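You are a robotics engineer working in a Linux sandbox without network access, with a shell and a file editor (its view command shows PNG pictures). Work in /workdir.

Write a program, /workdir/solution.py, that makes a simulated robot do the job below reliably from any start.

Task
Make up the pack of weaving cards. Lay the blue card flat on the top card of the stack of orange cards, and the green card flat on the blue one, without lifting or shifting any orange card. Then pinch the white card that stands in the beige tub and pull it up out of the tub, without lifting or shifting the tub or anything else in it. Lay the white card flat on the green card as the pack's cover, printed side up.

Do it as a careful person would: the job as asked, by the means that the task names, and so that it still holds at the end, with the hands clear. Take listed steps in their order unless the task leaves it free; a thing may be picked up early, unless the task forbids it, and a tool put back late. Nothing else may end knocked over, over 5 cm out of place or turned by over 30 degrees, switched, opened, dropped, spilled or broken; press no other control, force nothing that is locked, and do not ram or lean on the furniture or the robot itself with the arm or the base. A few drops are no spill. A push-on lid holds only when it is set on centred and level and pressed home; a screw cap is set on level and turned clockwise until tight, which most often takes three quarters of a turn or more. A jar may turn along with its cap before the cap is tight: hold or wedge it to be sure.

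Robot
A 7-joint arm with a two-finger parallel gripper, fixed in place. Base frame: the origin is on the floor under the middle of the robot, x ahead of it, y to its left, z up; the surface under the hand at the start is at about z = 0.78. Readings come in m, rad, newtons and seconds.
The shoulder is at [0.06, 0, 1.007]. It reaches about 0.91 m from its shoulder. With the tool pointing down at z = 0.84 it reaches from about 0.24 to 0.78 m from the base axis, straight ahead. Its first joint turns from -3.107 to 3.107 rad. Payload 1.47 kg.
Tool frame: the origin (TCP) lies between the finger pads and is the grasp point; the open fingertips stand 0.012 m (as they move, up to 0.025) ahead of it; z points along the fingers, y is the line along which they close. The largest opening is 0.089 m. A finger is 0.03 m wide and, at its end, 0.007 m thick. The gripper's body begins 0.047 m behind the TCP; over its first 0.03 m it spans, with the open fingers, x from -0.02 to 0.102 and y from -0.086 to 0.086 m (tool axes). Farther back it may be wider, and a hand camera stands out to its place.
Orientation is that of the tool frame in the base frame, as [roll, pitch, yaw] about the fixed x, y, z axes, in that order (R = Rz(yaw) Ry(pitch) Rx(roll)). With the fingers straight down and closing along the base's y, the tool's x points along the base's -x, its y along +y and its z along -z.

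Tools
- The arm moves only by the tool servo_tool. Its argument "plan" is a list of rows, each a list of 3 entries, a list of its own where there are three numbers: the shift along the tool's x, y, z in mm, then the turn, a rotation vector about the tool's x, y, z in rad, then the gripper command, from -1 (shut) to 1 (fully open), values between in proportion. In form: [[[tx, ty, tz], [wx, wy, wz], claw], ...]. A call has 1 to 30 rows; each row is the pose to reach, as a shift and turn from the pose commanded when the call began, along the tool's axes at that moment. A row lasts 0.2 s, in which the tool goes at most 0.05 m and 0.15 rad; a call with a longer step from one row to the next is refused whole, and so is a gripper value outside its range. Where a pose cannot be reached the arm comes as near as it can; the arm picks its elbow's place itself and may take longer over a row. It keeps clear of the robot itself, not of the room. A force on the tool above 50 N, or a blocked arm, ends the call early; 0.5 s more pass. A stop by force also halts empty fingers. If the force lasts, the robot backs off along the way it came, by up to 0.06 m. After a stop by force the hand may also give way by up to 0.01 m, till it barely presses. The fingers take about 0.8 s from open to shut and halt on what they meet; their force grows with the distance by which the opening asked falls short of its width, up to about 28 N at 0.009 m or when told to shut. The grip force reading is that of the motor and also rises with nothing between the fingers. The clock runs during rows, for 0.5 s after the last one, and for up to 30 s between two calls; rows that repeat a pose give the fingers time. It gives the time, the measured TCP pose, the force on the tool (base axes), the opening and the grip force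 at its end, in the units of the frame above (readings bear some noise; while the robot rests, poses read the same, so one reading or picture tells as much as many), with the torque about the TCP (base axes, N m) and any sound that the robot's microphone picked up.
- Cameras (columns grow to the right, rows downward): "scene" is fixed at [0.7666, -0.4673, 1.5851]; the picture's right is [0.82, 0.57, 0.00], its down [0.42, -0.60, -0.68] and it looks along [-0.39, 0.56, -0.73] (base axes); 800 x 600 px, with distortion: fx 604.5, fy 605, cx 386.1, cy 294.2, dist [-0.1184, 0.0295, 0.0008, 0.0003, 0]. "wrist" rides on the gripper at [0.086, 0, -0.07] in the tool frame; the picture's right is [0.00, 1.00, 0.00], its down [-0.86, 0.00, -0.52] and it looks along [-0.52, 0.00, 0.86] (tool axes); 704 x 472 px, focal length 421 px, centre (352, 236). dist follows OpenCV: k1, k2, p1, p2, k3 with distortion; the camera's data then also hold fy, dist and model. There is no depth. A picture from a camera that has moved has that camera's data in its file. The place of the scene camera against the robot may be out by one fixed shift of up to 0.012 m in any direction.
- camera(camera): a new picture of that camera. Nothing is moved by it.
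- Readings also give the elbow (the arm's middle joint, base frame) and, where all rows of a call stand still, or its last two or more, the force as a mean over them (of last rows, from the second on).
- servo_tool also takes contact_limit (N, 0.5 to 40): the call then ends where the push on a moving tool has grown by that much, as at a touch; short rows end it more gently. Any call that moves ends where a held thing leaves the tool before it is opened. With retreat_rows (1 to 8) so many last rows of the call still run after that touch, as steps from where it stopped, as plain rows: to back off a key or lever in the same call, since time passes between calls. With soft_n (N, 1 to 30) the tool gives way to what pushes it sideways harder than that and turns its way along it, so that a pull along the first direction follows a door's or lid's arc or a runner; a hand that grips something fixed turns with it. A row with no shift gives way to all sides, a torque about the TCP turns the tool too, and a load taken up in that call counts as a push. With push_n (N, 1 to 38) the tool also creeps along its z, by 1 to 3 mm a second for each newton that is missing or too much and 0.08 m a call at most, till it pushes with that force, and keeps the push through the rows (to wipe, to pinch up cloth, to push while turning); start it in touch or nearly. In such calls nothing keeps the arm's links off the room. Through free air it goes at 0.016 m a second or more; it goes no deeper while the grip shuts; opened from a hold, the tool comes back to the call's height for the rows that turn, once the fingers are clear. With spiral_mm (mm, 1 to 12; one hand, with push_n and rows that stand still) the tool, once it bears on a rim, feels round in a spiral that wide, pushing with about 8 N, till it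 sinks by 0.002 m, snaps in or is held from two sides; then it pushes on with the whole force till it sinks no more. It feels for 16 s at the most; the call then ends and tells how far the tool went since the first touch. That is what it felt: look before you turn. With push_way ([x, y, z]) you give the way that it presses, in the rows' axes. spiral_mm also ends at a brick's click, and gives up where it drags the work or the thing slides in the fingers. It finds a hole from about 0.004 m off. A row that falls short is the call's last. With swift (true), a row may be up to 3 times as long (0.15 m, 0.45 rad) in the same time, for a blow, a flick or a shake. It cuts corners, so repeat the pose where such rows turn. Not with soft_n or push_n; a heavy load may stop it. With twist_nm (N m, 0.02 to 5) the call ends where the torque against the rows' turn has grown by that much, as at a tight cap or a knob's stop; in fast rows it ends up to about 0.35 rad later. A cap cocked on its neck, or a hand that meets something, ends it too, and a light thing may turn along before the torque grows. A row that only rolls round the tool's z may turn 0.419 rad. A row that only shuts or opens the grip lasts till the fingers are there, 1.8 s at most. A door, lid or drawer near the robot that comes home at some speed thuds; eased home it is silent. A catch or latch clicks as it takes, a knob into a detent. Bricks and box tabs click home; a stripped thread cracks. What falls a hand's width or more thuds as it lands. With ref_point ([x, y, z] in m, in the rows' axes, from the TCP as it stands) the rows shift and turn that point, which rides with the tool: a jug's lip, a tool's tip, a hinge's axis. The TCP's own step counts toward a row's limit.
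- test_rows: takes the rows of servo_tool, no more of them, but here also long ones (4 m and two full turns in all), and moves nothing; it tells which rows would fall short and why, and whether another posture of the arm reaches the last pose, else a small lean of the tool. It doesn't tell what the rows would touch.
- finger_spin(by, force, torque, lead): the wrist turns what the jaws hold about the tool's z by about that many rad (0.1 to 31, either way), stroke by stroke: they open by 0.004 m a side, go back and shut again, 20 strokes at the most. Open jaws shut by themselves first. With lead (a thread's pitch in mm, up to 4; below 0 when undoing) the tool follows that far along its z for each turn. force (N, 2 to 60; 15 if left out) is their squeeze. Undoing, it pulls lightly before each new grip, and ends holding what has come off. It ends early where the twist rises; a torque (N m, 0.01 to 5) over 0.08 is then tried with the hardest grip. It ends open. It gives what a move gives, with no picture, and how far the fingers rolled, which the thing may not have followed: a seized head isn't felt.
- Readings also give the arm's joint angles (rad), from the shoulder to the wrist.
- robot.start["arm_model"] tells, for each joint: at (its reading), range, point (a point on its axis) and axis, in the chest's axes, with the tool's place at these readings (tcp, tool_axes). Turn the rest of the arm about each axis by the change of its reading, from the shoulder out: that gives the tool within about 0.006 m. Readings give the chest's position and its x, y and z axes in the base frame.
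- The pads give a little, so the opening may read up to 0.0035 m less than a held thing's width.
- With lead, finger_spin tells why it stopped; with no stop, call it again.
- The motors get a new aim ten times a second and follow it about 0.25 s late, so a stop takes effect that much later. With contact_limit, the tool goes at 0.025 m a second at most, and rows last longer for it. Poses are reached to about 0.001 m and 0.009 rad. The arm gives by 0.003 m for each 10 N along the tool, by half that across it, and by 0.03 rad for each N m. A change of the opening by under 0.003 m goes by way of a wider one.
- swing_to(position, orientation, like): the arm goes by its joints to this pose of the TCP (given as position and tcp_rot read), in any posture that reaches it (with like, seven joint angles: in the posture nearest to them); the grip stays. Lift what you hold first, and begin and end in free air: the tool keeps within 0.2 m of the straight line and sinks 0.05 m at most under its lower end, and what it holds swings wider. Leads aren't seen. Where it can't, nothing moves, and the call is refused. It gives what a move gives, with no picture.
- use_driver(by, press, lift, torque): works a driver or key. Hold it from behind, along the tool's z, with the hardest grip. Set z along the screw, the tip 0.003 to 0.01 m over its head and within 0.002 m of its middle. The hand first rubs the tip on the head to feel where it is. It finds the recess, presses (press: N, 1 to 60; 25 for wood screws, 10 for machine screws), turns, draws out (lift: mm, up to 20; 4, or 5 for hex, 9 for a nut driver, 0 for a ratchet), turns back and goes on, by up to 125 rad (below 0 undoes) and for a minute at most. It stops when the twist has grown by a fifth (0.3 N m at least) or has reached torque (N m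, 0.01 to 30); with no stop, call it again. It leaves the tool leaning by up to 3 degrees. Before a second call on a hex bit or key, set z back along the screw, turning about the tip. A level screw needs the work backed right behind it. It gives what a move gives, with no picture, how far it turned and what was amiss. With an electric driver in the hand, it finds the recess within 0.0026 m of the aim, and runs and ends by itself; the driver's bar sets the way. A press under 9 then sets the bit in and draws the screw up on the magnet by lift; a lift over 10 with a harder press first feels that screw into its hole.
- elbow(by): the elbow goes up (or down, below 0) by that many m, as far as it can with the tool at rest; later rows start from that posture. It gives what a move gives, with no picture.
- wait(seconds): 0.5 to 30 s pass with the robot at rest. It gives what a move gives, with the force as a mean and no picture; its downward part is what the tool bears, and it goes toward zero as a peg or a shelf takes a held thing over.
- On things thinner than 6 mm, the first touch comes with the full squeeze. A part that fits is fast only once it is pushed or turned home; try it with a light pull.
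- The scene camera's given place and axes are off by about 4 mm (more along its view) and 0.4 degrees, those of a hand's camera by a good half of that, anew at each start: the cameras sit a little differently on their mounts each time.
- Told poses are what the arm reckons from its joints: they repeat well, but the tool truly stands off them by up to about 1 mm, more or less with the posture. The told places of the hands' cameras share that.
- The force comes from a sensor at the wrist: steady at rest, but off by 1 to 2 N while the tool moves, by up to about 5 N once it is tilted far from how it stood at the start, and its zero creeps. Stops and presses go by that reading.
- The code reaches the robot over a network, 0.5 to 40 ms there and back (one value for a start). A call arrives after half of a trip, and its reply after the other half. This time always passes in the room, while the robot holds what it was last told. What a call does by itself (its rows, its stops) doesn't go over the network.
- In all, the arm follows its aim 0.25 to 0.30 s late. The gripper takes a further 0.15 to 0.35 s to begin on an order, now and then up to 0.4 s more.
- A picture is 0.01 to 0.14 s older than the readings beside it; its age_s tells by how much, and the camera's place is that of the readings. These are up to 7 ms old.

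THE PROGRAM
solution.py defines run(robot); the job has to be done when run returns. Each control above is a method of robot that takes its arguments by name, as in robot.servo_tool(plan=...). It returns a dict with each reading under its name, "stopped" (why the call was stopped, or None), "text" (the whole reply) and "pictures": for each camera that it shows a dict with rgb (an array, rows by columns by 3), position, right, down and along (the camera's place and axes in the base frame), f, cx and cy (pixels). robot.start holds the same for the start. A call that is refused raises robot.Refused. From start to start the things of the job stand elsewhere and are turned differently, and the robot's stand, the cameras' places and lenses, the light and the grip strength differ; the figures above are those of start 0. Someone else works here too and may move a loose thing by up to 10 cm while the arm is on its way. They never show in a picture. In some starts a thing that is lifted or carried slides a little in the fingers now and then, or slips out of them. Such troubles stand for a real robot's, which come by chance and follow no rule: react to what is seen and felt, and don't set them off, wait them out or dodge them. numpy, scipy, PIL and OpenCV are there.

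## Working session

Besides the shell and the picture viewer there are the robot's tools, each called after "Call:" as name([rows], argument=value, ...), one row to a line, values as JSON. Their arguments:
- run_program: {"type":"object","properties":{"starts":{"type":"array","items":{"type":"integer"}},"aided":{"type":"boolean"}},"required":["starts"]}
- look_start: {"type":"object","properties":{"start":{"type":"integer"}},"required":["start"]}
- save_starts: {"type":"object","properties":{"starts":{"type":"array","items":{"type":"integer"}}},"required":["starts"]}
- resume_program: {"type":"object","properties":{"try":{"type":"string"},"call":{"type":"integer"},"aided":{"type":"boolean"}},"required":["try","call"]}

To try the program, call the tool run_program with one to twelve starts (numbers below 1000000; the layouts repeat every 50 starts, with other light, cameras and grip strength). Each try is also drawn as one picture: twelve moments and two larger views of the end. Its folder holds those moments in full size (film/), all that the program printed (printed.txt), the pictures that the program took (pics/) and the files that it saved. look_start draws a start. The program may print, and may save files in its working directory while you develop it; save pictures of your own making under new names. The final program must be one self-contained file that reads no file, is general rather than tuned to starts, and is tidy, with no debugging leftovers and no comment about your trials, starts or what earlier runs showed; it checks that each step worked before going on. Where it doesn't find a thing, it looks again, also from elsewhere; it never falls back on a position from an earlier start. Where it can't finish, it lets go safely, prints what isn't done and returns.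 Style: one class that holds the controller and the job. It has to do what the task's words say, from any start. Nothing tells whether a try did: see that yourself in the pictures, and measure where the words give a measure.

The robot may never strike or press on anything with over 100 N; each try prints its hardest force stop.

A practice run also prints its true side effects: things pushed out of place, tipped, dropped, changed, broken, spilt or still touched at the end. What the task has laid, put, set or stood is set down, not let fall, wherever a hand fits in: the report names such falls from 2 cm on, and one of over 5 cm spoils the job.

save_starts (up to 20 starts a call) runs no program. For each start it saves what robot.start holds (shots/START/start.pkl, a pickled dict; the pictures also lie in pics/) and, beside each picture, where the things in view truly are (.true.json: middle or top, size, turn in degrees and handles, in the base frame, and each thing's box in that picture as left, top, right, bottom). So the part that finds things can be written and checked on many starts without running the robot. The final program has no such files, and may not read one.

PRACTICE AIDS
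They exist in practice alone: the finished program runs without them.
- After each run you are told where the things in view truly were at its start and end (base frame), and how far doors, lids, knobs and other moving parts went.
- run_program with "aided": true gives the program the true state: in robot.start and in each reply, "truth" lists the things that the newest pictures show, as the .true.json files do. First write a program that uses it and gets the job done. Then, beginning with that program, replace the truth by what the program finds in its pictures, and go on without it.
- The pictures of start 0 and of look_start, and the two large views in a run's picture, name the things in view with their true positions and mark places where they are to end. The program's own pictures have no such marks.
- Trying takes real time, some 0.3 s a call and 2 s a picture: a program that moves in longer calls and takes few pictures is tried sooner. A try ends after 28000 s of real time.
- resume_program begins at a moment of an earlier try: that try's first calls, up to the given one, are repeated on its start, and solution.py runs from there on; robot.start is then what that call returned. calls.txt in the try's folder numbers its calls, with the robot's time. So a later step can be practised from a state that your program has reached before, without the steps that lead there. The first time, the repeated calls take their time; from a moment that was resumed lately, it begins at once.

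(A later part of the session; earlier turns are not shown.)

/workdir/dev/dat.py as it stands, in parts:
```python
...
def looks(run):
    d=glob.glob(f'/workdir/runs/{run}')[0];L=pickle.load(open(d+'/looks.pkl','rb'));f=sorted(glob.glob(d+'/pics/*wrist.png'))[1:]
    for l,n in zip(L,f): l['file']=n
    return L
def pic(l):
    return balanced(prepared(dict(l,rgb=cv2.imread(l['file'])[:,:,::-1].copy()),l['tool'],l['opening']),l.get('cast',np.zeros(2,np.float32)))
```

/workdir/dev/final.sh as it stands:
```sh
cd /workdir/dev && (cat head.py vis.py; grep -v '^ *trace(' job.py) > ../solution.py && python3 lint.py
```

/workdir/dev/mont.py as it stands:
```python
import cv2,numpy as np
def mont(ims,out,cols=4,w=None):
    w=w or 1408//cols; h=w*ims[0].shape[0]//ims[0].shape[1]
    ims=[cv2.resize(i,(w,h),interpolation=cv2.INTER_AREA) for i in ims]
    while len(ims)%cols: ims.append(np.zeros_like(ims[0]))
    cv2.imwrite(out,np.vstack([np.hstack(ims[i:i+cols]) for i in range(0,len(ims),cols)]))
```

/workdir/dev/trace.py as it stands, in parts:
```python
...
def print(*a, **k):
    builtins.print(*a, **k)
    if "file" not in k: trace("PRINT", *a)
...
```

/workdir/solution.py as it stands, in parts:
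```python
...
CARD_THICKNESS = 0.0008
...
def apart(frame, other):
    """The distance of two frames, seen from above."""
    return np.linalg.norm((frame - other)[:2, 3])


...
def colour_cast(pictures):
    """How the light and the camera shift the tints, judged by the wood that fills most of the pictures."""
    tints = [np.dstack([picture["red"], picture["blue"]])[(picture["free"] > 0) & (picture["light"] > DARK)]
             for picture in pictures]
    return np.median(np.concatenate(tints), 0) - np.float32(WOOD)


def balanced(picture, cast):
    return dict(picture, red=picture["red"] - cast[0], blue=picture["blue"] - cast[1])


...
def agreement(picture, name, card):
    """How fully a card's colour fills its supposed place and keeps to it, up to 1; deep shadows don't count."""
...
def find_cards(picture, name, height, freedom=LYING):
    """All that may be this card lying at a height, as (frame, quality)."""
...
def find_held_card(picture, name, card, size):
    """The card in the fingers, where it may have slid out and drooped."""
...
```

Call:
run_program(starts=[184,138])

```text
start 184: the program ran to its end; ended at 216 s after 157 calls; force stops 0; side effects: none; picture: runs/066_start184/film.png
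truly, at the start (base frame, m): blue card blank middle [0.366, 0.399, 0.78], turned 125.0 degrees; weaving card middle [0.699, 0.321, 0.789], turned -83.0 degrees; green card blank middle [0.497, 0.382, 0.781], turned 36.0 degrees; pasteboard stock card middle [0.349, 0.094, 0.845], turned 146.0 degrees; waste tub middle [0.327, 0.109, 0.828], turned 55.0 degrees; brass bead bangle middle [0.327, 0.109, 0.787], turned 55.0 degrees; bead box lid middle [0.621, 0.173, 0.805], turned to -0.0 degrees (shut 0.0, open 170.0); red bead box middle [0.621, 0.17, 0.792], turned -91.0 degrees
truly, at the end (base frame, m): pasteboard stock card middle [0.699, 0.321, 0.792], turned 6.0 degrees; waste tub middle [0.327, 0.109, 0.828], turned 55.0 degrees; brass bead bangle middle [0.327, 0.109, 0.787], turned 55.0 degrees; bead box lid middle [0.621, 0.173, 0.805], turned to -0.0 degrees (shut 0.0, open 170.0); red bead box middle [0.621, 0.17, 0.792], turned -91.0 degrees; threading chart middle [0.581, 0.37, 0.78], its own corners [[0.524, 0.46, 0.78], [0.52, 0.284, 0.78], [0.638, 0.281, 0.78], [0.642, 0.457, 0.78]], 100% lying open; black bead bag middle [0.73, 0.115, 0.786], turned -90.0 degrees; gold bugle bead bag middle [0.73, 0.166, 0.783], turned -90.0 degrees; clear seed bead bag middle [0.732, 0.232, 0.783], turned -90.0 degrees; measuring jug middle [0.76, -0.078, 0.852], turned 180.0 degrees
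truly, parts that move: bead box lid turns from 0 (shut) to 170 (open) degrees: -0 at the start, -0 to -0 on the way, -0 at the end; bead scale tare button slides from 0 (shut) to 2 (open) mm: -0 at the start, -0 to -0 on the way, -0 at the end
The pack is made up: blue, green and the white cover.

start 138: the program ran to its end; ended at 209 s after 147 calls; force stops 0; side effects: none; picture: runs/066_start138/film.png
truly, at the start (base frame, m): blue card blank middle [0.413, 0.233, 0.78], turned -63.0 degrees; weaving card middle [0.699, 0.271, 0.789], turned -83.0 degrees; green card blank middle [0.296, 0.273, 0.78], turned -89.0 degrees; pasteboard stock card middle [0.307, 0.054, 0.838], turned 34.0 degrees; waste tub middle [0.317, 0.061, 0.828], turned -54.0 degrees; bead scale tare button middle [0.604, -0.325, 0.799], slid to -0.0 (shut 0.0, open 0.002); brass bead bangle middle [0.317, 0.061, 0.787], turned -54.0 degrees; bead dish middle [0.45, -0.42, 0.796], turned -90.0 degrees; bead scale middle [0.69, -0.27, 0.789], turned -90.0 degrees; measuring jug middle [0.76, -0.128, 0.852], turned 180.0 degrees; blue bead jar lid middle [0.3, -0.46, 0.837], turned -90.0 degrees; bead box lid middle [0.621, 0.123, 0.805], turned to -0.0 degrees (shut 0.0, open 170.0); red bead box middle [0.621, 0.12, 0.792], turned -91.0 degrees; blue bead jar middle [0.3, -0.46, 0.81], turned -90.0 degrees; resin pendant mould middle [0.59, -0.46, 0.785], turned -82.0 degrees; black bead bag middle [0.73, 0.065, 0.786], turned -90.0 degrees
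truly, at the end (base frame, m): pasteboard stock card middle [0.698, 0.271, 0.792], turned 6.0 degrees; waste tub middle [0.317, 0.061, 0.828], turned -54.0 degrees; brass bead bangle middle [0.317, 0.061, 0.787], turned -54.0 degrees; bead box lid middle [0.621, 0.123, 0.805], turned to -0.0 degrees (shut 0.0, open 170.0); red bead box middle [0.621, 0.12, 0.792], turned -91.0 degrees; threading chart middle [0.583, 0.32, 0.78], its own corners [[0.527, 0.41, 0.78], [0.521, 0.234, 0.78], [0.639, 0.23, 0.78], [0.645, 0.406, 0.78]], 100% lying open; black bead bag middle [0.73, 0.065, 0.786], turned -90.0 degrees; gold bugle bead bag middle [0.73, 0.116, 0.783], turned -90.0 degrees; clear seed bead bag middle [0.732, 0.182, 0.783], turned -90.0 degrees; measuring jug middle [0.76, -0.128, 0.852], turned 180.0 degrees
truly, parts that move: bead scale tare button slides from 0 (shut) to 2 (open) mm: -0 at the start, -0 to -0 on the way, -0 at the end; bead box lid turns from 0 (shut) to 170 (open) degrees: -0 at the start, -0 to -0 on the way, -0 at the end
The pack is made up: blue, green and the white cover.
```

```bash
cd /workdir; sh dev/final.sh; cp solution.py dev/clean_066.py; grep -c trace solution.py
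for r in runs/066_*; do grep -E "cast|STOP|REFUSED" $r/trace.txt | cut -c1-120; grep still $r/trace.txt | awk '{printf "%s ", $4}'; echo; grep -E "hold|laid" $r/trace.txt | grep -oE "q [0-9.]+|, [0-9.]+\)\]" | tr '\n' ' '; echo; done
cd dev; cat > t_a5.py <<'E'
from dat import *
from multiprocessing import Pool
def one(d):
    run=d.split('/')[-1]; L=[l for l in looks(run) if 'file' in l]
    if len(L)<12 or 'loose' not in L[5]: return None
    for l in L: l.pop('cast',None)
    cast=colour_cast([pic(l) for l in L[:4]])
    ag=[];qs=[];held=[]
    for i,l in enumerate(L[:70]):
        p=balanced(pic(l),cast)
        for name in('blue','green'):
            if i<4 or name not in l['loose']: continue
            c=l['loose'][name]
            if l['held'] is not None:
                if name==('blue' if 'blue' in l['loose'] else 'green') and l['opening']>0.055: held.append(find_held_card(p,name,l['tool']@l['held'][0],l['held'][1])[1])
            elif apart(c,l['tool'])<0.012 and l['tool'][2,3]<0.82: ag.append(agreement(p,name,c))
            elif apart(c,l['tool'])<0.03 and abs(l['tool'][2,3]-0.9)<0.01 and l['opening']<0.03: qs.append(max([q for _,q in find_cards(p,name,l['table']+CARD_THICKNESS)],default=0))
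    return run,cast,sorted(ag)[:2],sorted(qs)[:2],sorted(held)[:1]
if __name__=='__main__':
    D=[d for d in sorted(glob.glob('/workdir/runs/0[45][0-9]_*')) if glob.glob(d+'/looks.pkl') and d.split('/')[-1][:3] in('046','049','050','054','057','059')]
    for r in Pool(4).map(one,D):
        if r: print(r[0][9:],r[1],*[np.array(x) for x in r[2:]])
E
timeout 500 python3 t_a5.py
```

```text
1267 lines
0
14 cast [ 0.09  -0.065]
1.00 1.00 1.00 1.00 1.00 1.00 
q 1.00 q 1.00 q 0.95 , 1.0)] q 0.98 q 0.98 q 1.00 , 0.93)] q 0.89 q 1.00 q 0.95 q 1.00 , 1.0)] 
13 cast [-0.076  0.046]
1.00 1.00 1.00 1.00 1.00 1.00 1.00 
q 1.00 q 1.00 q 1.00 , 1.0)] q 1.00 q 1.00 q 1.00 , 0.8)] q 0.94 q 1.00 q 1.00 q 1.00 , 1.0)] 
70 [ 0.01 -0.02] [1. 1.] [1. 1.] [1.]
71 [0.01 0.02] [1. 1.] [1. 1.] [0.98]
72 [ 0.06 -0.05] [1. 1.] [0.98 1.  ] [0.95]
73 [-0.03  0.01] [1. 1.] [0.98 1.  ] [0.93]
74 [0.01 0.01] [1. 1.] [0.03 0.98] [0.95]
75 [-0.07  0.02] [1. 1.] [1. 1.] [0.98]
76 [ 0.03 -0.04] [0. 1.] [0.57 0.98] [0.97]
77 [-0.05  0.02] [1. 1.] [1. 1.] [0.98]
78 [-0.07  0.07] [1. 1.] [1. 1.] [0.]
79 [ 0.07 -0.07] [1. 1.] [1. 1.] [0.9]
80 [ 0.02 -0.02] [1. 1.] [1. 1.] [1.]
100 [-0.03  0.03] [1. 1.] [0.03 0.03] [0.98]
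103 [ 0.01 -0.  ] [1. 1.] [0.98 1.  ] [0.98]
104 [-0.06  0.09] [0. 1.] [1. 1.] [1.]
106 [-0.01 -0.  ] [1. 1.] [0.98 1.  ] [0.97]
107 [-0.   -0.04] [-0.16  1.  ] [0.98 1.  ] [0.95]
81 [ 0.04 -0.03] [1. 1.] [0.98 1.  ] [0.95]
83 [-0.01  0.05] [1. 1.] [0.98 1.  ] [0.98]
85 [-0.05  0.01] [1. 1.] [1. 1.] [0.95]
86 [-0.   -0.04] [1. 1.] [1. 1.] [0.98]
87 [-0.01  0.02] [1. 1.] [0.98 0.98] [0.95]
88 [-0.02  0.06] [1. 1.] [1. 1.] [0.95]
89 [ 0.08 -0.05] [1. 1.] [0.98 1.  ] [0.95]
163 [ 0.01 -0.  ] [1. 1.] [1. 1.] [1.]
171 [0.01 0.04] [0. 1.] [0.66 0.98] [0.95]
134 [-0.08  0.09] [1. 1.] [1. 1.] [0.78]
138 [ 0.09 -0.07] [1. 1.] [1. 1.] []
```

```bash
cd /workdir && cmp solution.py dev/clean_066.py && wc -l solution.py && sed -n 1,420p solution.py
```

```text
1266 solution.py
"""Makes up the pack of weaving cards.

The wrist camera finds the table's edge, the cards, the stack and the tub. A
card that lies flat is slid under the fingertips until it overhangs the edge,
pinched there by its two sides and set down on the pack. The white card is
pinched by its sides over the rim of the tub, drawn up and set down likewise.
Each step is checked in a picture, and a card that gets away is fetched again.
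"""
import cv2
import numpy as np
from scipy import ndimage, sparse
from scipy.optimize import least_squares
from scipy.sparse.csgraph import dijkstra
from scipy.spatial.transform import Rotation

# The things of the job (m).
CARD = (0.0584, 0.0612)
CARD_THICKNESS = 0.0008
COVER = (0.127, 0.0764)
COVER_RULE = 0.0188          # the red rule, from the cover's middle line
TUB_RADIUS = 0.0627
TUB_HEIGHT = 0.095
TUB_REACH = 0.075            # its radius with the white card's corners

# The robot (m).
FULL_OPENING = 0.0887
FINGER_HALF_WIDTH = 0.016
SHOULDER = np.array([0.06, 0.0, 1.007])
WRIST_BEHIND = 0.247         # along the tool's axis, from the TCP
WRIST_OFFSET = 0.076         # from that axis, toward the shoulder
ARM_LENGTH = 0.62            # from shoulder to wrist, with the elbow still a little bent
ARM_FOLDED = 0.15            # the same, with the elbow nearly at its stop

# Heights over the table (m) and places to look from.
TABLE_HEIGHT = 0.78          # roughly; the first touch tells it
CARRY_HEIGHT = 0.045
COVER_CARRY_HEIGHT = 0.075   # its far end clears the pack even if it droops
LOOK_HEIGHT = 0.12
SAFE_HEIGHT = 0.19
SWING_HEIGHT = 0.27
SURVEY_HEIGHT = 0.45
VIEWPOINTS = ((0.40, -0.22), (0.46, 0.10), (0.40, 0.44), (0.64, 0.26),
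              (0.58, 0.50), (0.60, -0.08), (0.36, 0.24), (0.52, -0.36))

# Sliding, pinching and retrying.
STANCE = 0.02                # the opening while the fingertips press on a card
PRESS_FORCE = 9.0
RIM_FORCE = 4.0              # on a card whose trailing end may lie on a sheet of paper
RIM_TILT = np.radians(4)
RIM_INSET = 0.006
TURNING_RUN = 0.08           # a card turns well only while it slides: m for each rad
TURN_FOLLOWED = 0.85         # the share of the hand's turn that the card follows
CARD_INSET = 0.0075          # how far inside the edge an overhanging card's middle stays
COVER_INSET = 0.033
EDGE_GAP = 0.0015
CARD_LEAN = np.radians(38)
COVER_LEAN = np.radians(42)
GREATEST_LEAN = np.radians(50)
CARRY_DIP = np.radians(20)
SQUEEZE = 0.006
GREATEST_OFFSET = 0.018      # of a laid card from the pack's middle
ATTEMPTS = 6

DARK = 40                    # the brightness under which colours can't be told
WOOD = (0.145, -0.27)        # the table's red and blue tints in plain light

# How far a fitted outline may plausibly shift along (m), and turn about (rad), its own axes.
FLAT = (0.05, 0.05, 0, 0, 0, 1)
LYING = (0.05, 0.05, 0.002, 0, 0, 1)
LEVEL = (0.05, 0.05, 0.02, 0, 0, 1)
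ANY = (0.03, 0.03, 0.03, 0.5, 0.5, 0.5)
PINCHED = (0.005, 0.001, 0.003, 0.02, 0.08, 0.02)


# ---------------------------------------------------------------- geometry

def pose(position=(0, 0, 0), heading=0.0, pitch=0.0, roll=0.0):
    """A 4 x 4 pose; a positive pitch dips its x axis."""
    result = np.eye(4)
    result[:3, :3] = Rotation.from_euler("ZYX", [heading, pitch, roll]).as_matrix()
    result[:3, 3] = position
    return result


def apply(frame, points):
    return np.asarray(points, float) @ frame[:3, :3].T + frame[:3, 3]


def shifted(frame, by):
    return pose(by) @ frame


def heading_of(frame):
    return np.arctan2(-frame[0, 1], frame[1, 1])


def tilt_of(frame):
    return np.arccos(np.clip(frame[2, 2], -1, 1))


def apart(frame, other):
    """The distance of two frames, seen from above."""
    return np.linalg.norm((frame - other)[:2, 3])


def wrap(angle, period=2 * np.pi):
    return (angle + period / 2) % period - period / 2


def unit(heading):
    return np.array([np.cos(heading), np.sin(heading), 0.0])


def size_of(name):
    return COVER if name == "white" else CARD


def tip_ahead(opening):
    """How far the linkage holds the fingertips ahead of the TCP."""
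    return np.sqrt(0.055 ** 2 - (opening / 2 - 0.009) ** 2) - 0.030


def segment(start, end, outward, count):
    """Samples of a straight edge: rows of point, direction and outward side."""
    start, end = np.array(start, float), np.array(end, float)
    along = (end - start) / np.linalg.norm(end - start)
    return np.array([[point, along, outward] for point in np.linspace(start, end, count)])


def rectangle(size, corner, count=14):
    a, b = size[0] / 2, size[1] / 2
    return np.concatenate(
        [segment((s * a, corner - b, 0), (s * a, b - corner, 0), (s, 0, 0), count) for s in (1, -1)]
        + [segment((corner - a, s * b, 0), (a - corner, s * b, 0), (0, s, 0), count) for s in (1, -1)])


def circle(radius, count=120):
    return np.array([[radius * unit(a), unit(a + np.pi / 2), unit(a)]
                     for a in np.linspace(0, 2 * np.pi, count, endpoint=False)])


def finger_outline(opening):
    """The fingertips' silhouette as the wrist camera sees it, in the tool frame."""
    half, tip, x = opening / 2, tip_ahead(opening), FINGER_HALF_WIDTH
    return np.concatenate([edge for s in (1, -1) for edge in (
        segment((x, s * (half + 0.003), tip - 0.00275), (x, s * (half + 0.006), tip - 0.00275), (0, 0, 1), 8),
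        segment((x, s * (half + 0.00715), tip - 0.004), (x, s * (half + 0.00715), tip - 0.014), (0, s, 0), 8),
        segment((0.011, s * half, tip - 0.002), (-0.008, s * half, tip - 0.002), (0, 0, 1), 8))])


# ------------------------------------------------------------------ vision

def camera_pose(picture):
    result = np.eye(4)
    result[:3] = np.transpose([picture[key] for key in ("right", "down", "along", "position")])
    return result


def project(picture, points):
    """Pixels of points; those behind the camera or far aside come out off the picture."""
    ray = np.asarray(points, float) - picture["position"]
    depth = np.maximum(ray @ picture["along"], 1e-3)
    x = np.clip(ray @ picture["right"] / depth, -2, 2)
    y = np.clip(ray @ picture["down"] / depth, -2, 2)
    if "dist" in picture:
        k1, k2, p1, p2, k3 = picture["dist"]
        r2 = x * x + y * y
        near = np.minimum(r2, 1.0)
        gain = 1 + near * (k1 + near * (k2 + near * k3))
        x, y = (x * gain + 2 * p1 * x * y + p2 * (r2 + 2 * x * x),
                y * gain + 2 * p2 * x * y + p1 * (r2 + 2 * y * y))
    return np.stack([picture["cx"] + picture["f"] * x,
                     picture["cy"] + picture.get("fy", picture["f"]) * y], -1)


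def onto_plane(picture, pixels, height):
    matrix = np.array([[picture["f"], 0, picture["cx"]],
                       [0, picture.get("fy", picture["f"]), picture["cy"]], [0, 0, 1]])
    flat = cv2.undistortPoints(np.float64(pixels).reshape(-1, 1, 2), matrix, picture.get("dist"))[:, 0]
    rays = flat @ np.array([picture["right"], picture["down"]]) + picture["along"]
    return picture["position"] + rays * ((height - picture["position"][2]) / np.minimum(rays[:, 2:], -1e-3))


def sample(image, pixels):
    """The image's values at pixels of any array shape; 0 off the picture."""
    grid = np.float32(pixels).reshape(-1, pixels.shape[-2], 2)
    values = cv2.remap(image, grid, None, cv2.INTER_LINEAR)
    return values.reshape(pixels.shape[:-1] + image.shape[2:])


def prepared(picture, tool=None, opening=0.0):
    """Adds float colours, their tints and a mask of what the fingers leave free."""
    colour = np.float32(picture["rgb"])
    smooth = cv2.GaussianBlur(colour, (0, 0), 1.2) + 4
    free = np.zeros(colour.shape[:2], np.float32)
    free[2:-2, 2:-2] = 1
    if tool is not None:
        half, tip = opening / 2, tip_ahead(opening)
        for s in (1, -1):
            corners = [(x, s * (half + y), tip + z) for x in (-0.018, 0.018)
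                       for y, z in ((-0.001, 0.001), (0.009, 0.001), (-0.001, -0.055), (0.027, -0.055))]
            cv2.fillConvexPoly(free, cv2.convexHull(np.int32(project(picture, apply(tool, corners)))), 0)
    return dict(picture, colour=colour, free=free, light=smooth[..., 1],
                red=np.log(smooth[..., 0] / smooth[..., 1]), blue=np.log(smooth[..., 2] / smooth[..., 1]))


def colour_cast(pictures):
    """How the light and the camera shift the tints, judged by the wood that fills most of the pictures."""
    tints = [np.dstack([picture["red"], picture["blue"]])[(picture["free"] > 0) & (picture["light"] > DARK)]
             for picture in pictures]
    return np.median(np.concatenate(tints), 0) - np.float32(WOOD)


def balanced(picture, cast):
    return dict(picture, red=picture["red"] - cast[0], blue=picture["blue"] - cast[1])


def colour_mask(picture, name):
    red, blue = picture["red"], picture["blue"]
    if name == "blue":
        mask = (blue - red > 0.12) & (red < -0.06)
    elif name == "green":
        mask = (red < -0.03) & (red + blue < -0.36)
    elif name == "orange":
        mask = (red - blue > 0.78) & (blue < -0.48) & (red < 0.7)
    else:
        seen = (picture["free"] > 0) & (picture["light"] > 50)
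        mask = red < max(np.median(red[seen]) - 0.07, 0.06)
        mask &= (red > -0.12) & (blue > -0.42) & (blue < 0.1)
    return np.uint8(mask & (picture["light"] > DARK) & (picture["free"] > 0))


def tint_of(picture, name):
    """The mask of a card whose colour nothing beside it has, else None."""
    return colour_mask(picture, name) if name in ("blue", "green") else None


def edge_search(picture, frame, outline, reach, tint=None):
    """Looks across each sample of an outline for the step in colour.

    Given the mask of the thing's own colour, it takes the first step on the
    way out of that colour. Returns the pixels found, the edge's normals
    there, the steps' heights and which samples are in view.
    """
    points, along, outward = outline[:, 0], outline[:, 1], outline[:, 2]
    pixels = project(picture, apply(frame, points))
    tangent = project(picture, apply(frame, points + 1e-4 * along)) - pixels
    tangent /= np.linalg.norm(tangent, axis=1, keepdims=True) + 1e-9
    normal = tangent[:, ::-1] * [1, -1]
    normal *= np.sign(np.sum(normal * (project(picture, apply(frame, points + 1e-4 * outward)) - pixels), 1))[:, None]
    offsets = np.arange(-reach - 3, reach + 3.1, 0.5)
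    across = pixels[:, None] + offsets[:, None] * normal[:, None]
    profile = np.mean([sample(picture["colour"], across + k * tangent[:, None]) for k in range(-3, 4)], 0)
    blur = 2.0 + reach / 6
    step = 2.5 * blur * np.linalg.norm(ndimage.gaussian_filter1d(profile, blur, axis=1, order=1), axis=2)
    free = ndimage.minimum_filter1d(sample(picture["free"], across), 9, axis=1) > 0.5
    crest = step * free * (step == ndimage.maximum_filter1d(step, 3, axis=1))
    weight = 1 - 0.4 * (offsets / reach) ** 2
    if tint is not None:
        inside = sample(tint, across - 3 * normal[:, None]) > 0
        crest *= np.cumsum(~inside, 1) < 3
        weight = weight * np.exp(-(np.cumsum(np.maximum(crest - 8, 0), 1) - np.maximum(crest - 8, 0)) / 20)
    peak = 6 + np.argmax((crest * weight)[:, 6:-6], 1)
    rows = np.arange(len(peak))
    low, top, high = (step[rows, peak + k] for k in (-1, 0, 1))
    fine = np.clip((high - low) / np.maximum(2 * (2 * top - low - high), 1e-6), -1, 1)
    found = pixels + (offsets[peak] + 0.5 * fine)[:, None] * normal
    return found, normal, crest[rows, peak], free[:, len(offsets) // 2]


def fit_outline(picture, frame, outline, freedom, reaches, tint=None):
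    """Moves a frame until its outline lies on the edges in a picture.

    The edges are sought within each reach (pixels) in turn. Returns the frame
    and the share of the visible outline that then lies on an edge.
    """
    freedom = np.array(freedom, float)

    def moved(change):
        step = pose(change[:3] * freedom[:3])
        step[:3, :3] = Rotation.from_rotvec(change[3:] * freedom[3:]).as_matrix()
        return frame @ step

    def misfit(change):
        pixels = project(picture, apply(moved(change), outline[:, 0]))
        return np.sum((pixels - found) * normal, 1)[seen & (contrast > 5)]

    def softened(change):
        error = misfit(change) / (reach / 4)
        return np.r_[np.sign(error) * np.sqrt(np.log1p(error ** 2)), change]

    change = np.zeros(6)
    for reach in reaches:
        found, normal, contrast, seen = edge_search(picture, moved(change), outline, reach, tint)
        change = least_squares(softened, change, max_nfev=25).x
    return moved(change), np.sum(np.abs(misfit(change)) < 1.0) / max(seen.sum(), 0.5 * len(outline))


def boldness(picture, frame, outline):
    """1 where an outline lies on edges much stronger than the grain of wood, less otherwise."""
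    *_, step, seen = edge_search(picture, frame, outline, 2)
    return min(1.0, np.median(step[seen]) / 50) if seen.any() else 0.0


def promise(picture, frame, outline, reach, tint=None):
    """How strong the edges within reach of an outline are."""
    *_, step, seen = edge_search(picture, frame, outline, reach, tint)
    return np.sum(np.log1p(step) * seen) / max(seen.sum(), 0.5 * len(outline))


def soundest(picture, fits, outline, tint=None):
    """The fit that lies most fully on strong edges, rather than on lines of print."""
    return max(fits, key=lambda fit: fit[1] * promise(picture, fit[0], outline, 2, tint))


def best_fit(picture, guesses, outline, freedom, reach, tint=None):
    """Fits an outline from the most promising of many guesses; returns the best (frame, quality)."""
    guesses = sorted(guesses, key=lambda frame: -promise(picture, frame, outline, reach, tint))
    fits = [fit_outline(picture, frame, outline, freedom, (1.5 * reach, reach / 2 + 2, 3, 2), tint)
            for frame in guesses[:8]]
    return soundest(picture, fits, outline, tint)


def best_along(picture, fit, outline, freedom):
    """A fit, or a better one slid along its x axis, if clutter beyond its end has led it astray."""
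    if fit[1] > 0.95:
        return fit
    guesses = [fit[0] @ pose((along, 0, 0)) for along in np.arange(-0.024, 0.024, 0.0008)]
    return soundest(picture, [fit, best_fit(picture, guesses, outline, freedom, 2)], outline)


def best_of(sightings, least, otherwise=None):
    """The frame of the best (frame, quality) pair, if it is good enough."""
    frame, quality = max(sightings, key=lambda sighting: sighting[1], default=(None, 0))
    return frame if quality >= least else otherwise


def patch(frame, size, count=9):
    """A grid of points on a rectangle."""
    a, b = np.meshgrid(*(np.linspace(-side / 2, side / 2, count) for side in size), indexing="ij")
    return apply(frame, np.stack([a, b, 0 * a], -1))


def without(picture, card, size):
    """The picture with a card masked out, as the fingers are."""
    corners = project(picture, patch(card, np.add(size, 0.006), 2)).reshape(-1, 2)
    return dict(picture, free=cv2.fillConvexPoly(picture["free"].copy(), cv2.convexHull(np.int32(corners)), 0))


def share(picture, mask, points):
    """The share of the points in view that lie on the mask, and the share in view."""
    pixels = project(picture, points)
    seen = sample(picture["free"], pixels) > 0.5
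    return (sample(mask, pixels)[seen] > 0).sum() / max(seen.sum(), 1), seen.mean()


def pale_shapes(picture, height, outline, headings):
    """The frames at a height where edges round something pale follow an outline best."""
    cell = 0.002
    half = int(np.linalg.norm(outline[:, 0], axis=1).max() / cell) + 4
    middle = onto_plane(picture, [picture["cx"], picture["cy"]], height)[0]
    points = patch(pose(middle), (400 * cell, 400 * cell), 401)
    pixels = project(picture, points)
    slope = np.array(np.gradient(cv2.GaussianBlur(sample(picture["light"], pixels), (0, 0), 0.8)))
    slope /= np.linalg.norm(slope, axis=0) + 2
    pale = np.float32(sample(colour_mask(picture, "white"), pixels))
    scores = []
    for heading in headings:
        rim, _, outward = np.moveaxis(apply(pose(heading=heading), outline), 1, 0)
        cells = np.int32(np.round(rim[:, :2] / cell)) + half
        body = cv2.fillConvexPoly(np.zeros((2 * half + 1,) * 2), cv2.convexHull(cells[:, ::-1].copy()), 1)
        edges = 0
        for i, j in np.ndindex(2, 2):
            kernel = np.zeros_like(body)
            np.add.at(kernel, tuple(cells.T), outward[:, i] * outward[:, j] / len(outline))
            edges += cv2.filter2D(slope[i] * slope[j], -1, cv2.GaussianBlur(kernel, (0, 0), 0.6))
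        scores.append(edges * cv2.filter2D(pale, -1, body / body.sum()))
    score, turn = np.max(scores, 0), np.argmax(scores, 0)
    peaks = np.argwhere((score == ndimage.maximum_filter(score, 21)) & (score > 0.1))
    peaks = sorted(peaks, key=lambda peak: -score[tuple(peak)])[:6]
    return [pose(points[i, j], headings[turn[i, j]]) for i, j in peaks]


def coloured_patches(picture, name, height):
    """The frames at a height of the patches that have a small card's colour and about its size."""
    mask = cv2.morphologyEx(colour_mask(picture, name), cv2.MORPH_OPEN, np.ones((5, 5), np.uint8))
    for contour in cv2.findContours(mask, cv2.RETR_EXTERNAL, cv2.CHAIN_APPROX_NONE)[0]:
        rim = np.float32(onto_plane(picture, contour, height)[:, :2] * 1000)
        middle, sides, angle = cv2.minAreaRect(rim)
        if 0.2 < cv2.contourArea(rim) / 1e6 / np.prod(CARD) < 1.6 and max(sides) / 1000 < 1.4 * max(CARD):
            yield pose((middle[0] / 1000, middle[1] / 1000, height), np.radians(angle))


def fit_card(picture, name, guess, freedom):
    """The card near a guess, either way round, and how well it fits, from 0 to 1."""
    size, tint = size_of(name), tint_of(picture, name)
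    outline = rectangle(size, 0.007)
    reach = np.clip(0.006 * picture["f"] / np.linalg.norm(guess[:3, 3] - picture["position"]), 6, 20)
    fits = [fit_outline(picture, guess @ pose(heading=turn), outline, freedom, (reach, reach / 2, 3, 2), tint)
            for turn in ((0,) if name == "white" else (0, np.pi / 2))]
    frame, quality = max(fits, key=lambda fit: fit[1])
    filled, in_view = share(picture, colour_mask(picture, name), patch(frame, np.subtract(size, 0.012)))
    quality *= min(1.0, in_view / 0.75) * (boldness(picture, frame, outline) if name == "white" else filled)
    if freedom == LYING:
        ray = frame[:3, 3] - picture["position"]
        frame = shifted(frame, ray * (guess - frame)[2, 3] / ray[2])
    return frame, quality


def agreement(picture, name, card):
    """How fully a card's colour fills its supposed place and keeps to it, up to 1; deep shadows don't count."""
    size, mask = size_of(name), colour_mask(picture, name)
    picture = dict(picture, free=picture["free"] * (picture["light"] > DARK))
    inside, _ = share(picture, mask, patch(card, np.subtract(size, 0.012), 21))
    outside, _ = share(picture, mask, apply(card, rectangle(np.add(size, 0.012), 0)[:, 0]))
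    return inside if name == "white" else inside - outside


def find_cards(picture, name, height, freedom=LYING):
    """All that may be this card lying at a height, as (frame, quality)."""
```

Call:
run_program(starts=[150])

```text
start 150: the program ran to its end; ended at 242 s after 166 calls; force stops 0; side effects: none; picture: runs/067_start150/film.png
truly, at the start (base frame, m): blue card blank middle [0.542, 0.303, 0.781], turned 158.0 degrees; weaving card middle [0.749, 0.221, 0.789], turned -83.0 degrees; green card blank middle [0.546, 0.132, 0.78], turned 41.0 degrees; pasteboard stock card middle [0.397, -0.17, 0.845], turned 85.0 degrees; waste tub middle [0.399, -0.143, 0.828], turned -5.0 degrees
truly, at the end (base frame, m): pasteboard stock card middle [0.749, 0.22, 0.792], turned 7.0 degrees; waste tub middle [0.399, -0.143, 0.828], turned -5.0 degrees; threading chart middle [0.633, 0.27, 0.78], its own corners [[0.577, 0.36, 0.78], [0.571, 0.184, 0.78], [0.689, 0.18, 0.78], [0.695, 0.356, 0.78]], 100% lying open; bead box lid middle [0.671, 0.073, 0.805], turned to -0.0 degrees (shut 0.0, open 170.0); clear seed bead bag middle [0.782, 0.132, 0.783], turned -90.0 degrees; drop spindle middle [0.77, 0.429, 0.796], turned -13.0 degrees; red bead box middle [0.671, 0.07, 0.792], turned -91.0 degrees; old shell piece bag middle [0.786, 0.323, 0.786], turned -90.0 degrees; green bead bag middle [0.855, 0.229, 0.786], turned -90.0 degrees; amber bead bag middle [0.858, 0.176, 0.786], turned -90.0 degrees; gold bugle bead bag middle [0.78, 0.066, 0.783], turned -90.0 degrees; lace bobbin bag middle [0.679, 0.417, 0.789], turned -90.0 degrees; shell disc bag middle [0.871, 0.094, 0.784], turned -90.0 degrees; bag of spare bags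 middle [0.859, 0.359, 0.782], turned -90.0 degrees; dark seed bead bag middle [0.89, 0.324, 0.783], turned -90.0 degrees; old card packet middle [0.794, 0.416, 0.782], turned -90.0 degrees
truly, parts that move: bead box lid turns from 0 (shut) to 170 (open) degrees: -0 at the start, -0 to -0 on the way, -0 at the end; bead scale tare button slides from 0 (shut) to 2 (open) mm: -0 at the start, -0 to -0 on the way, -0 at the end
The pack is made up: blue, green and the white cover.
```

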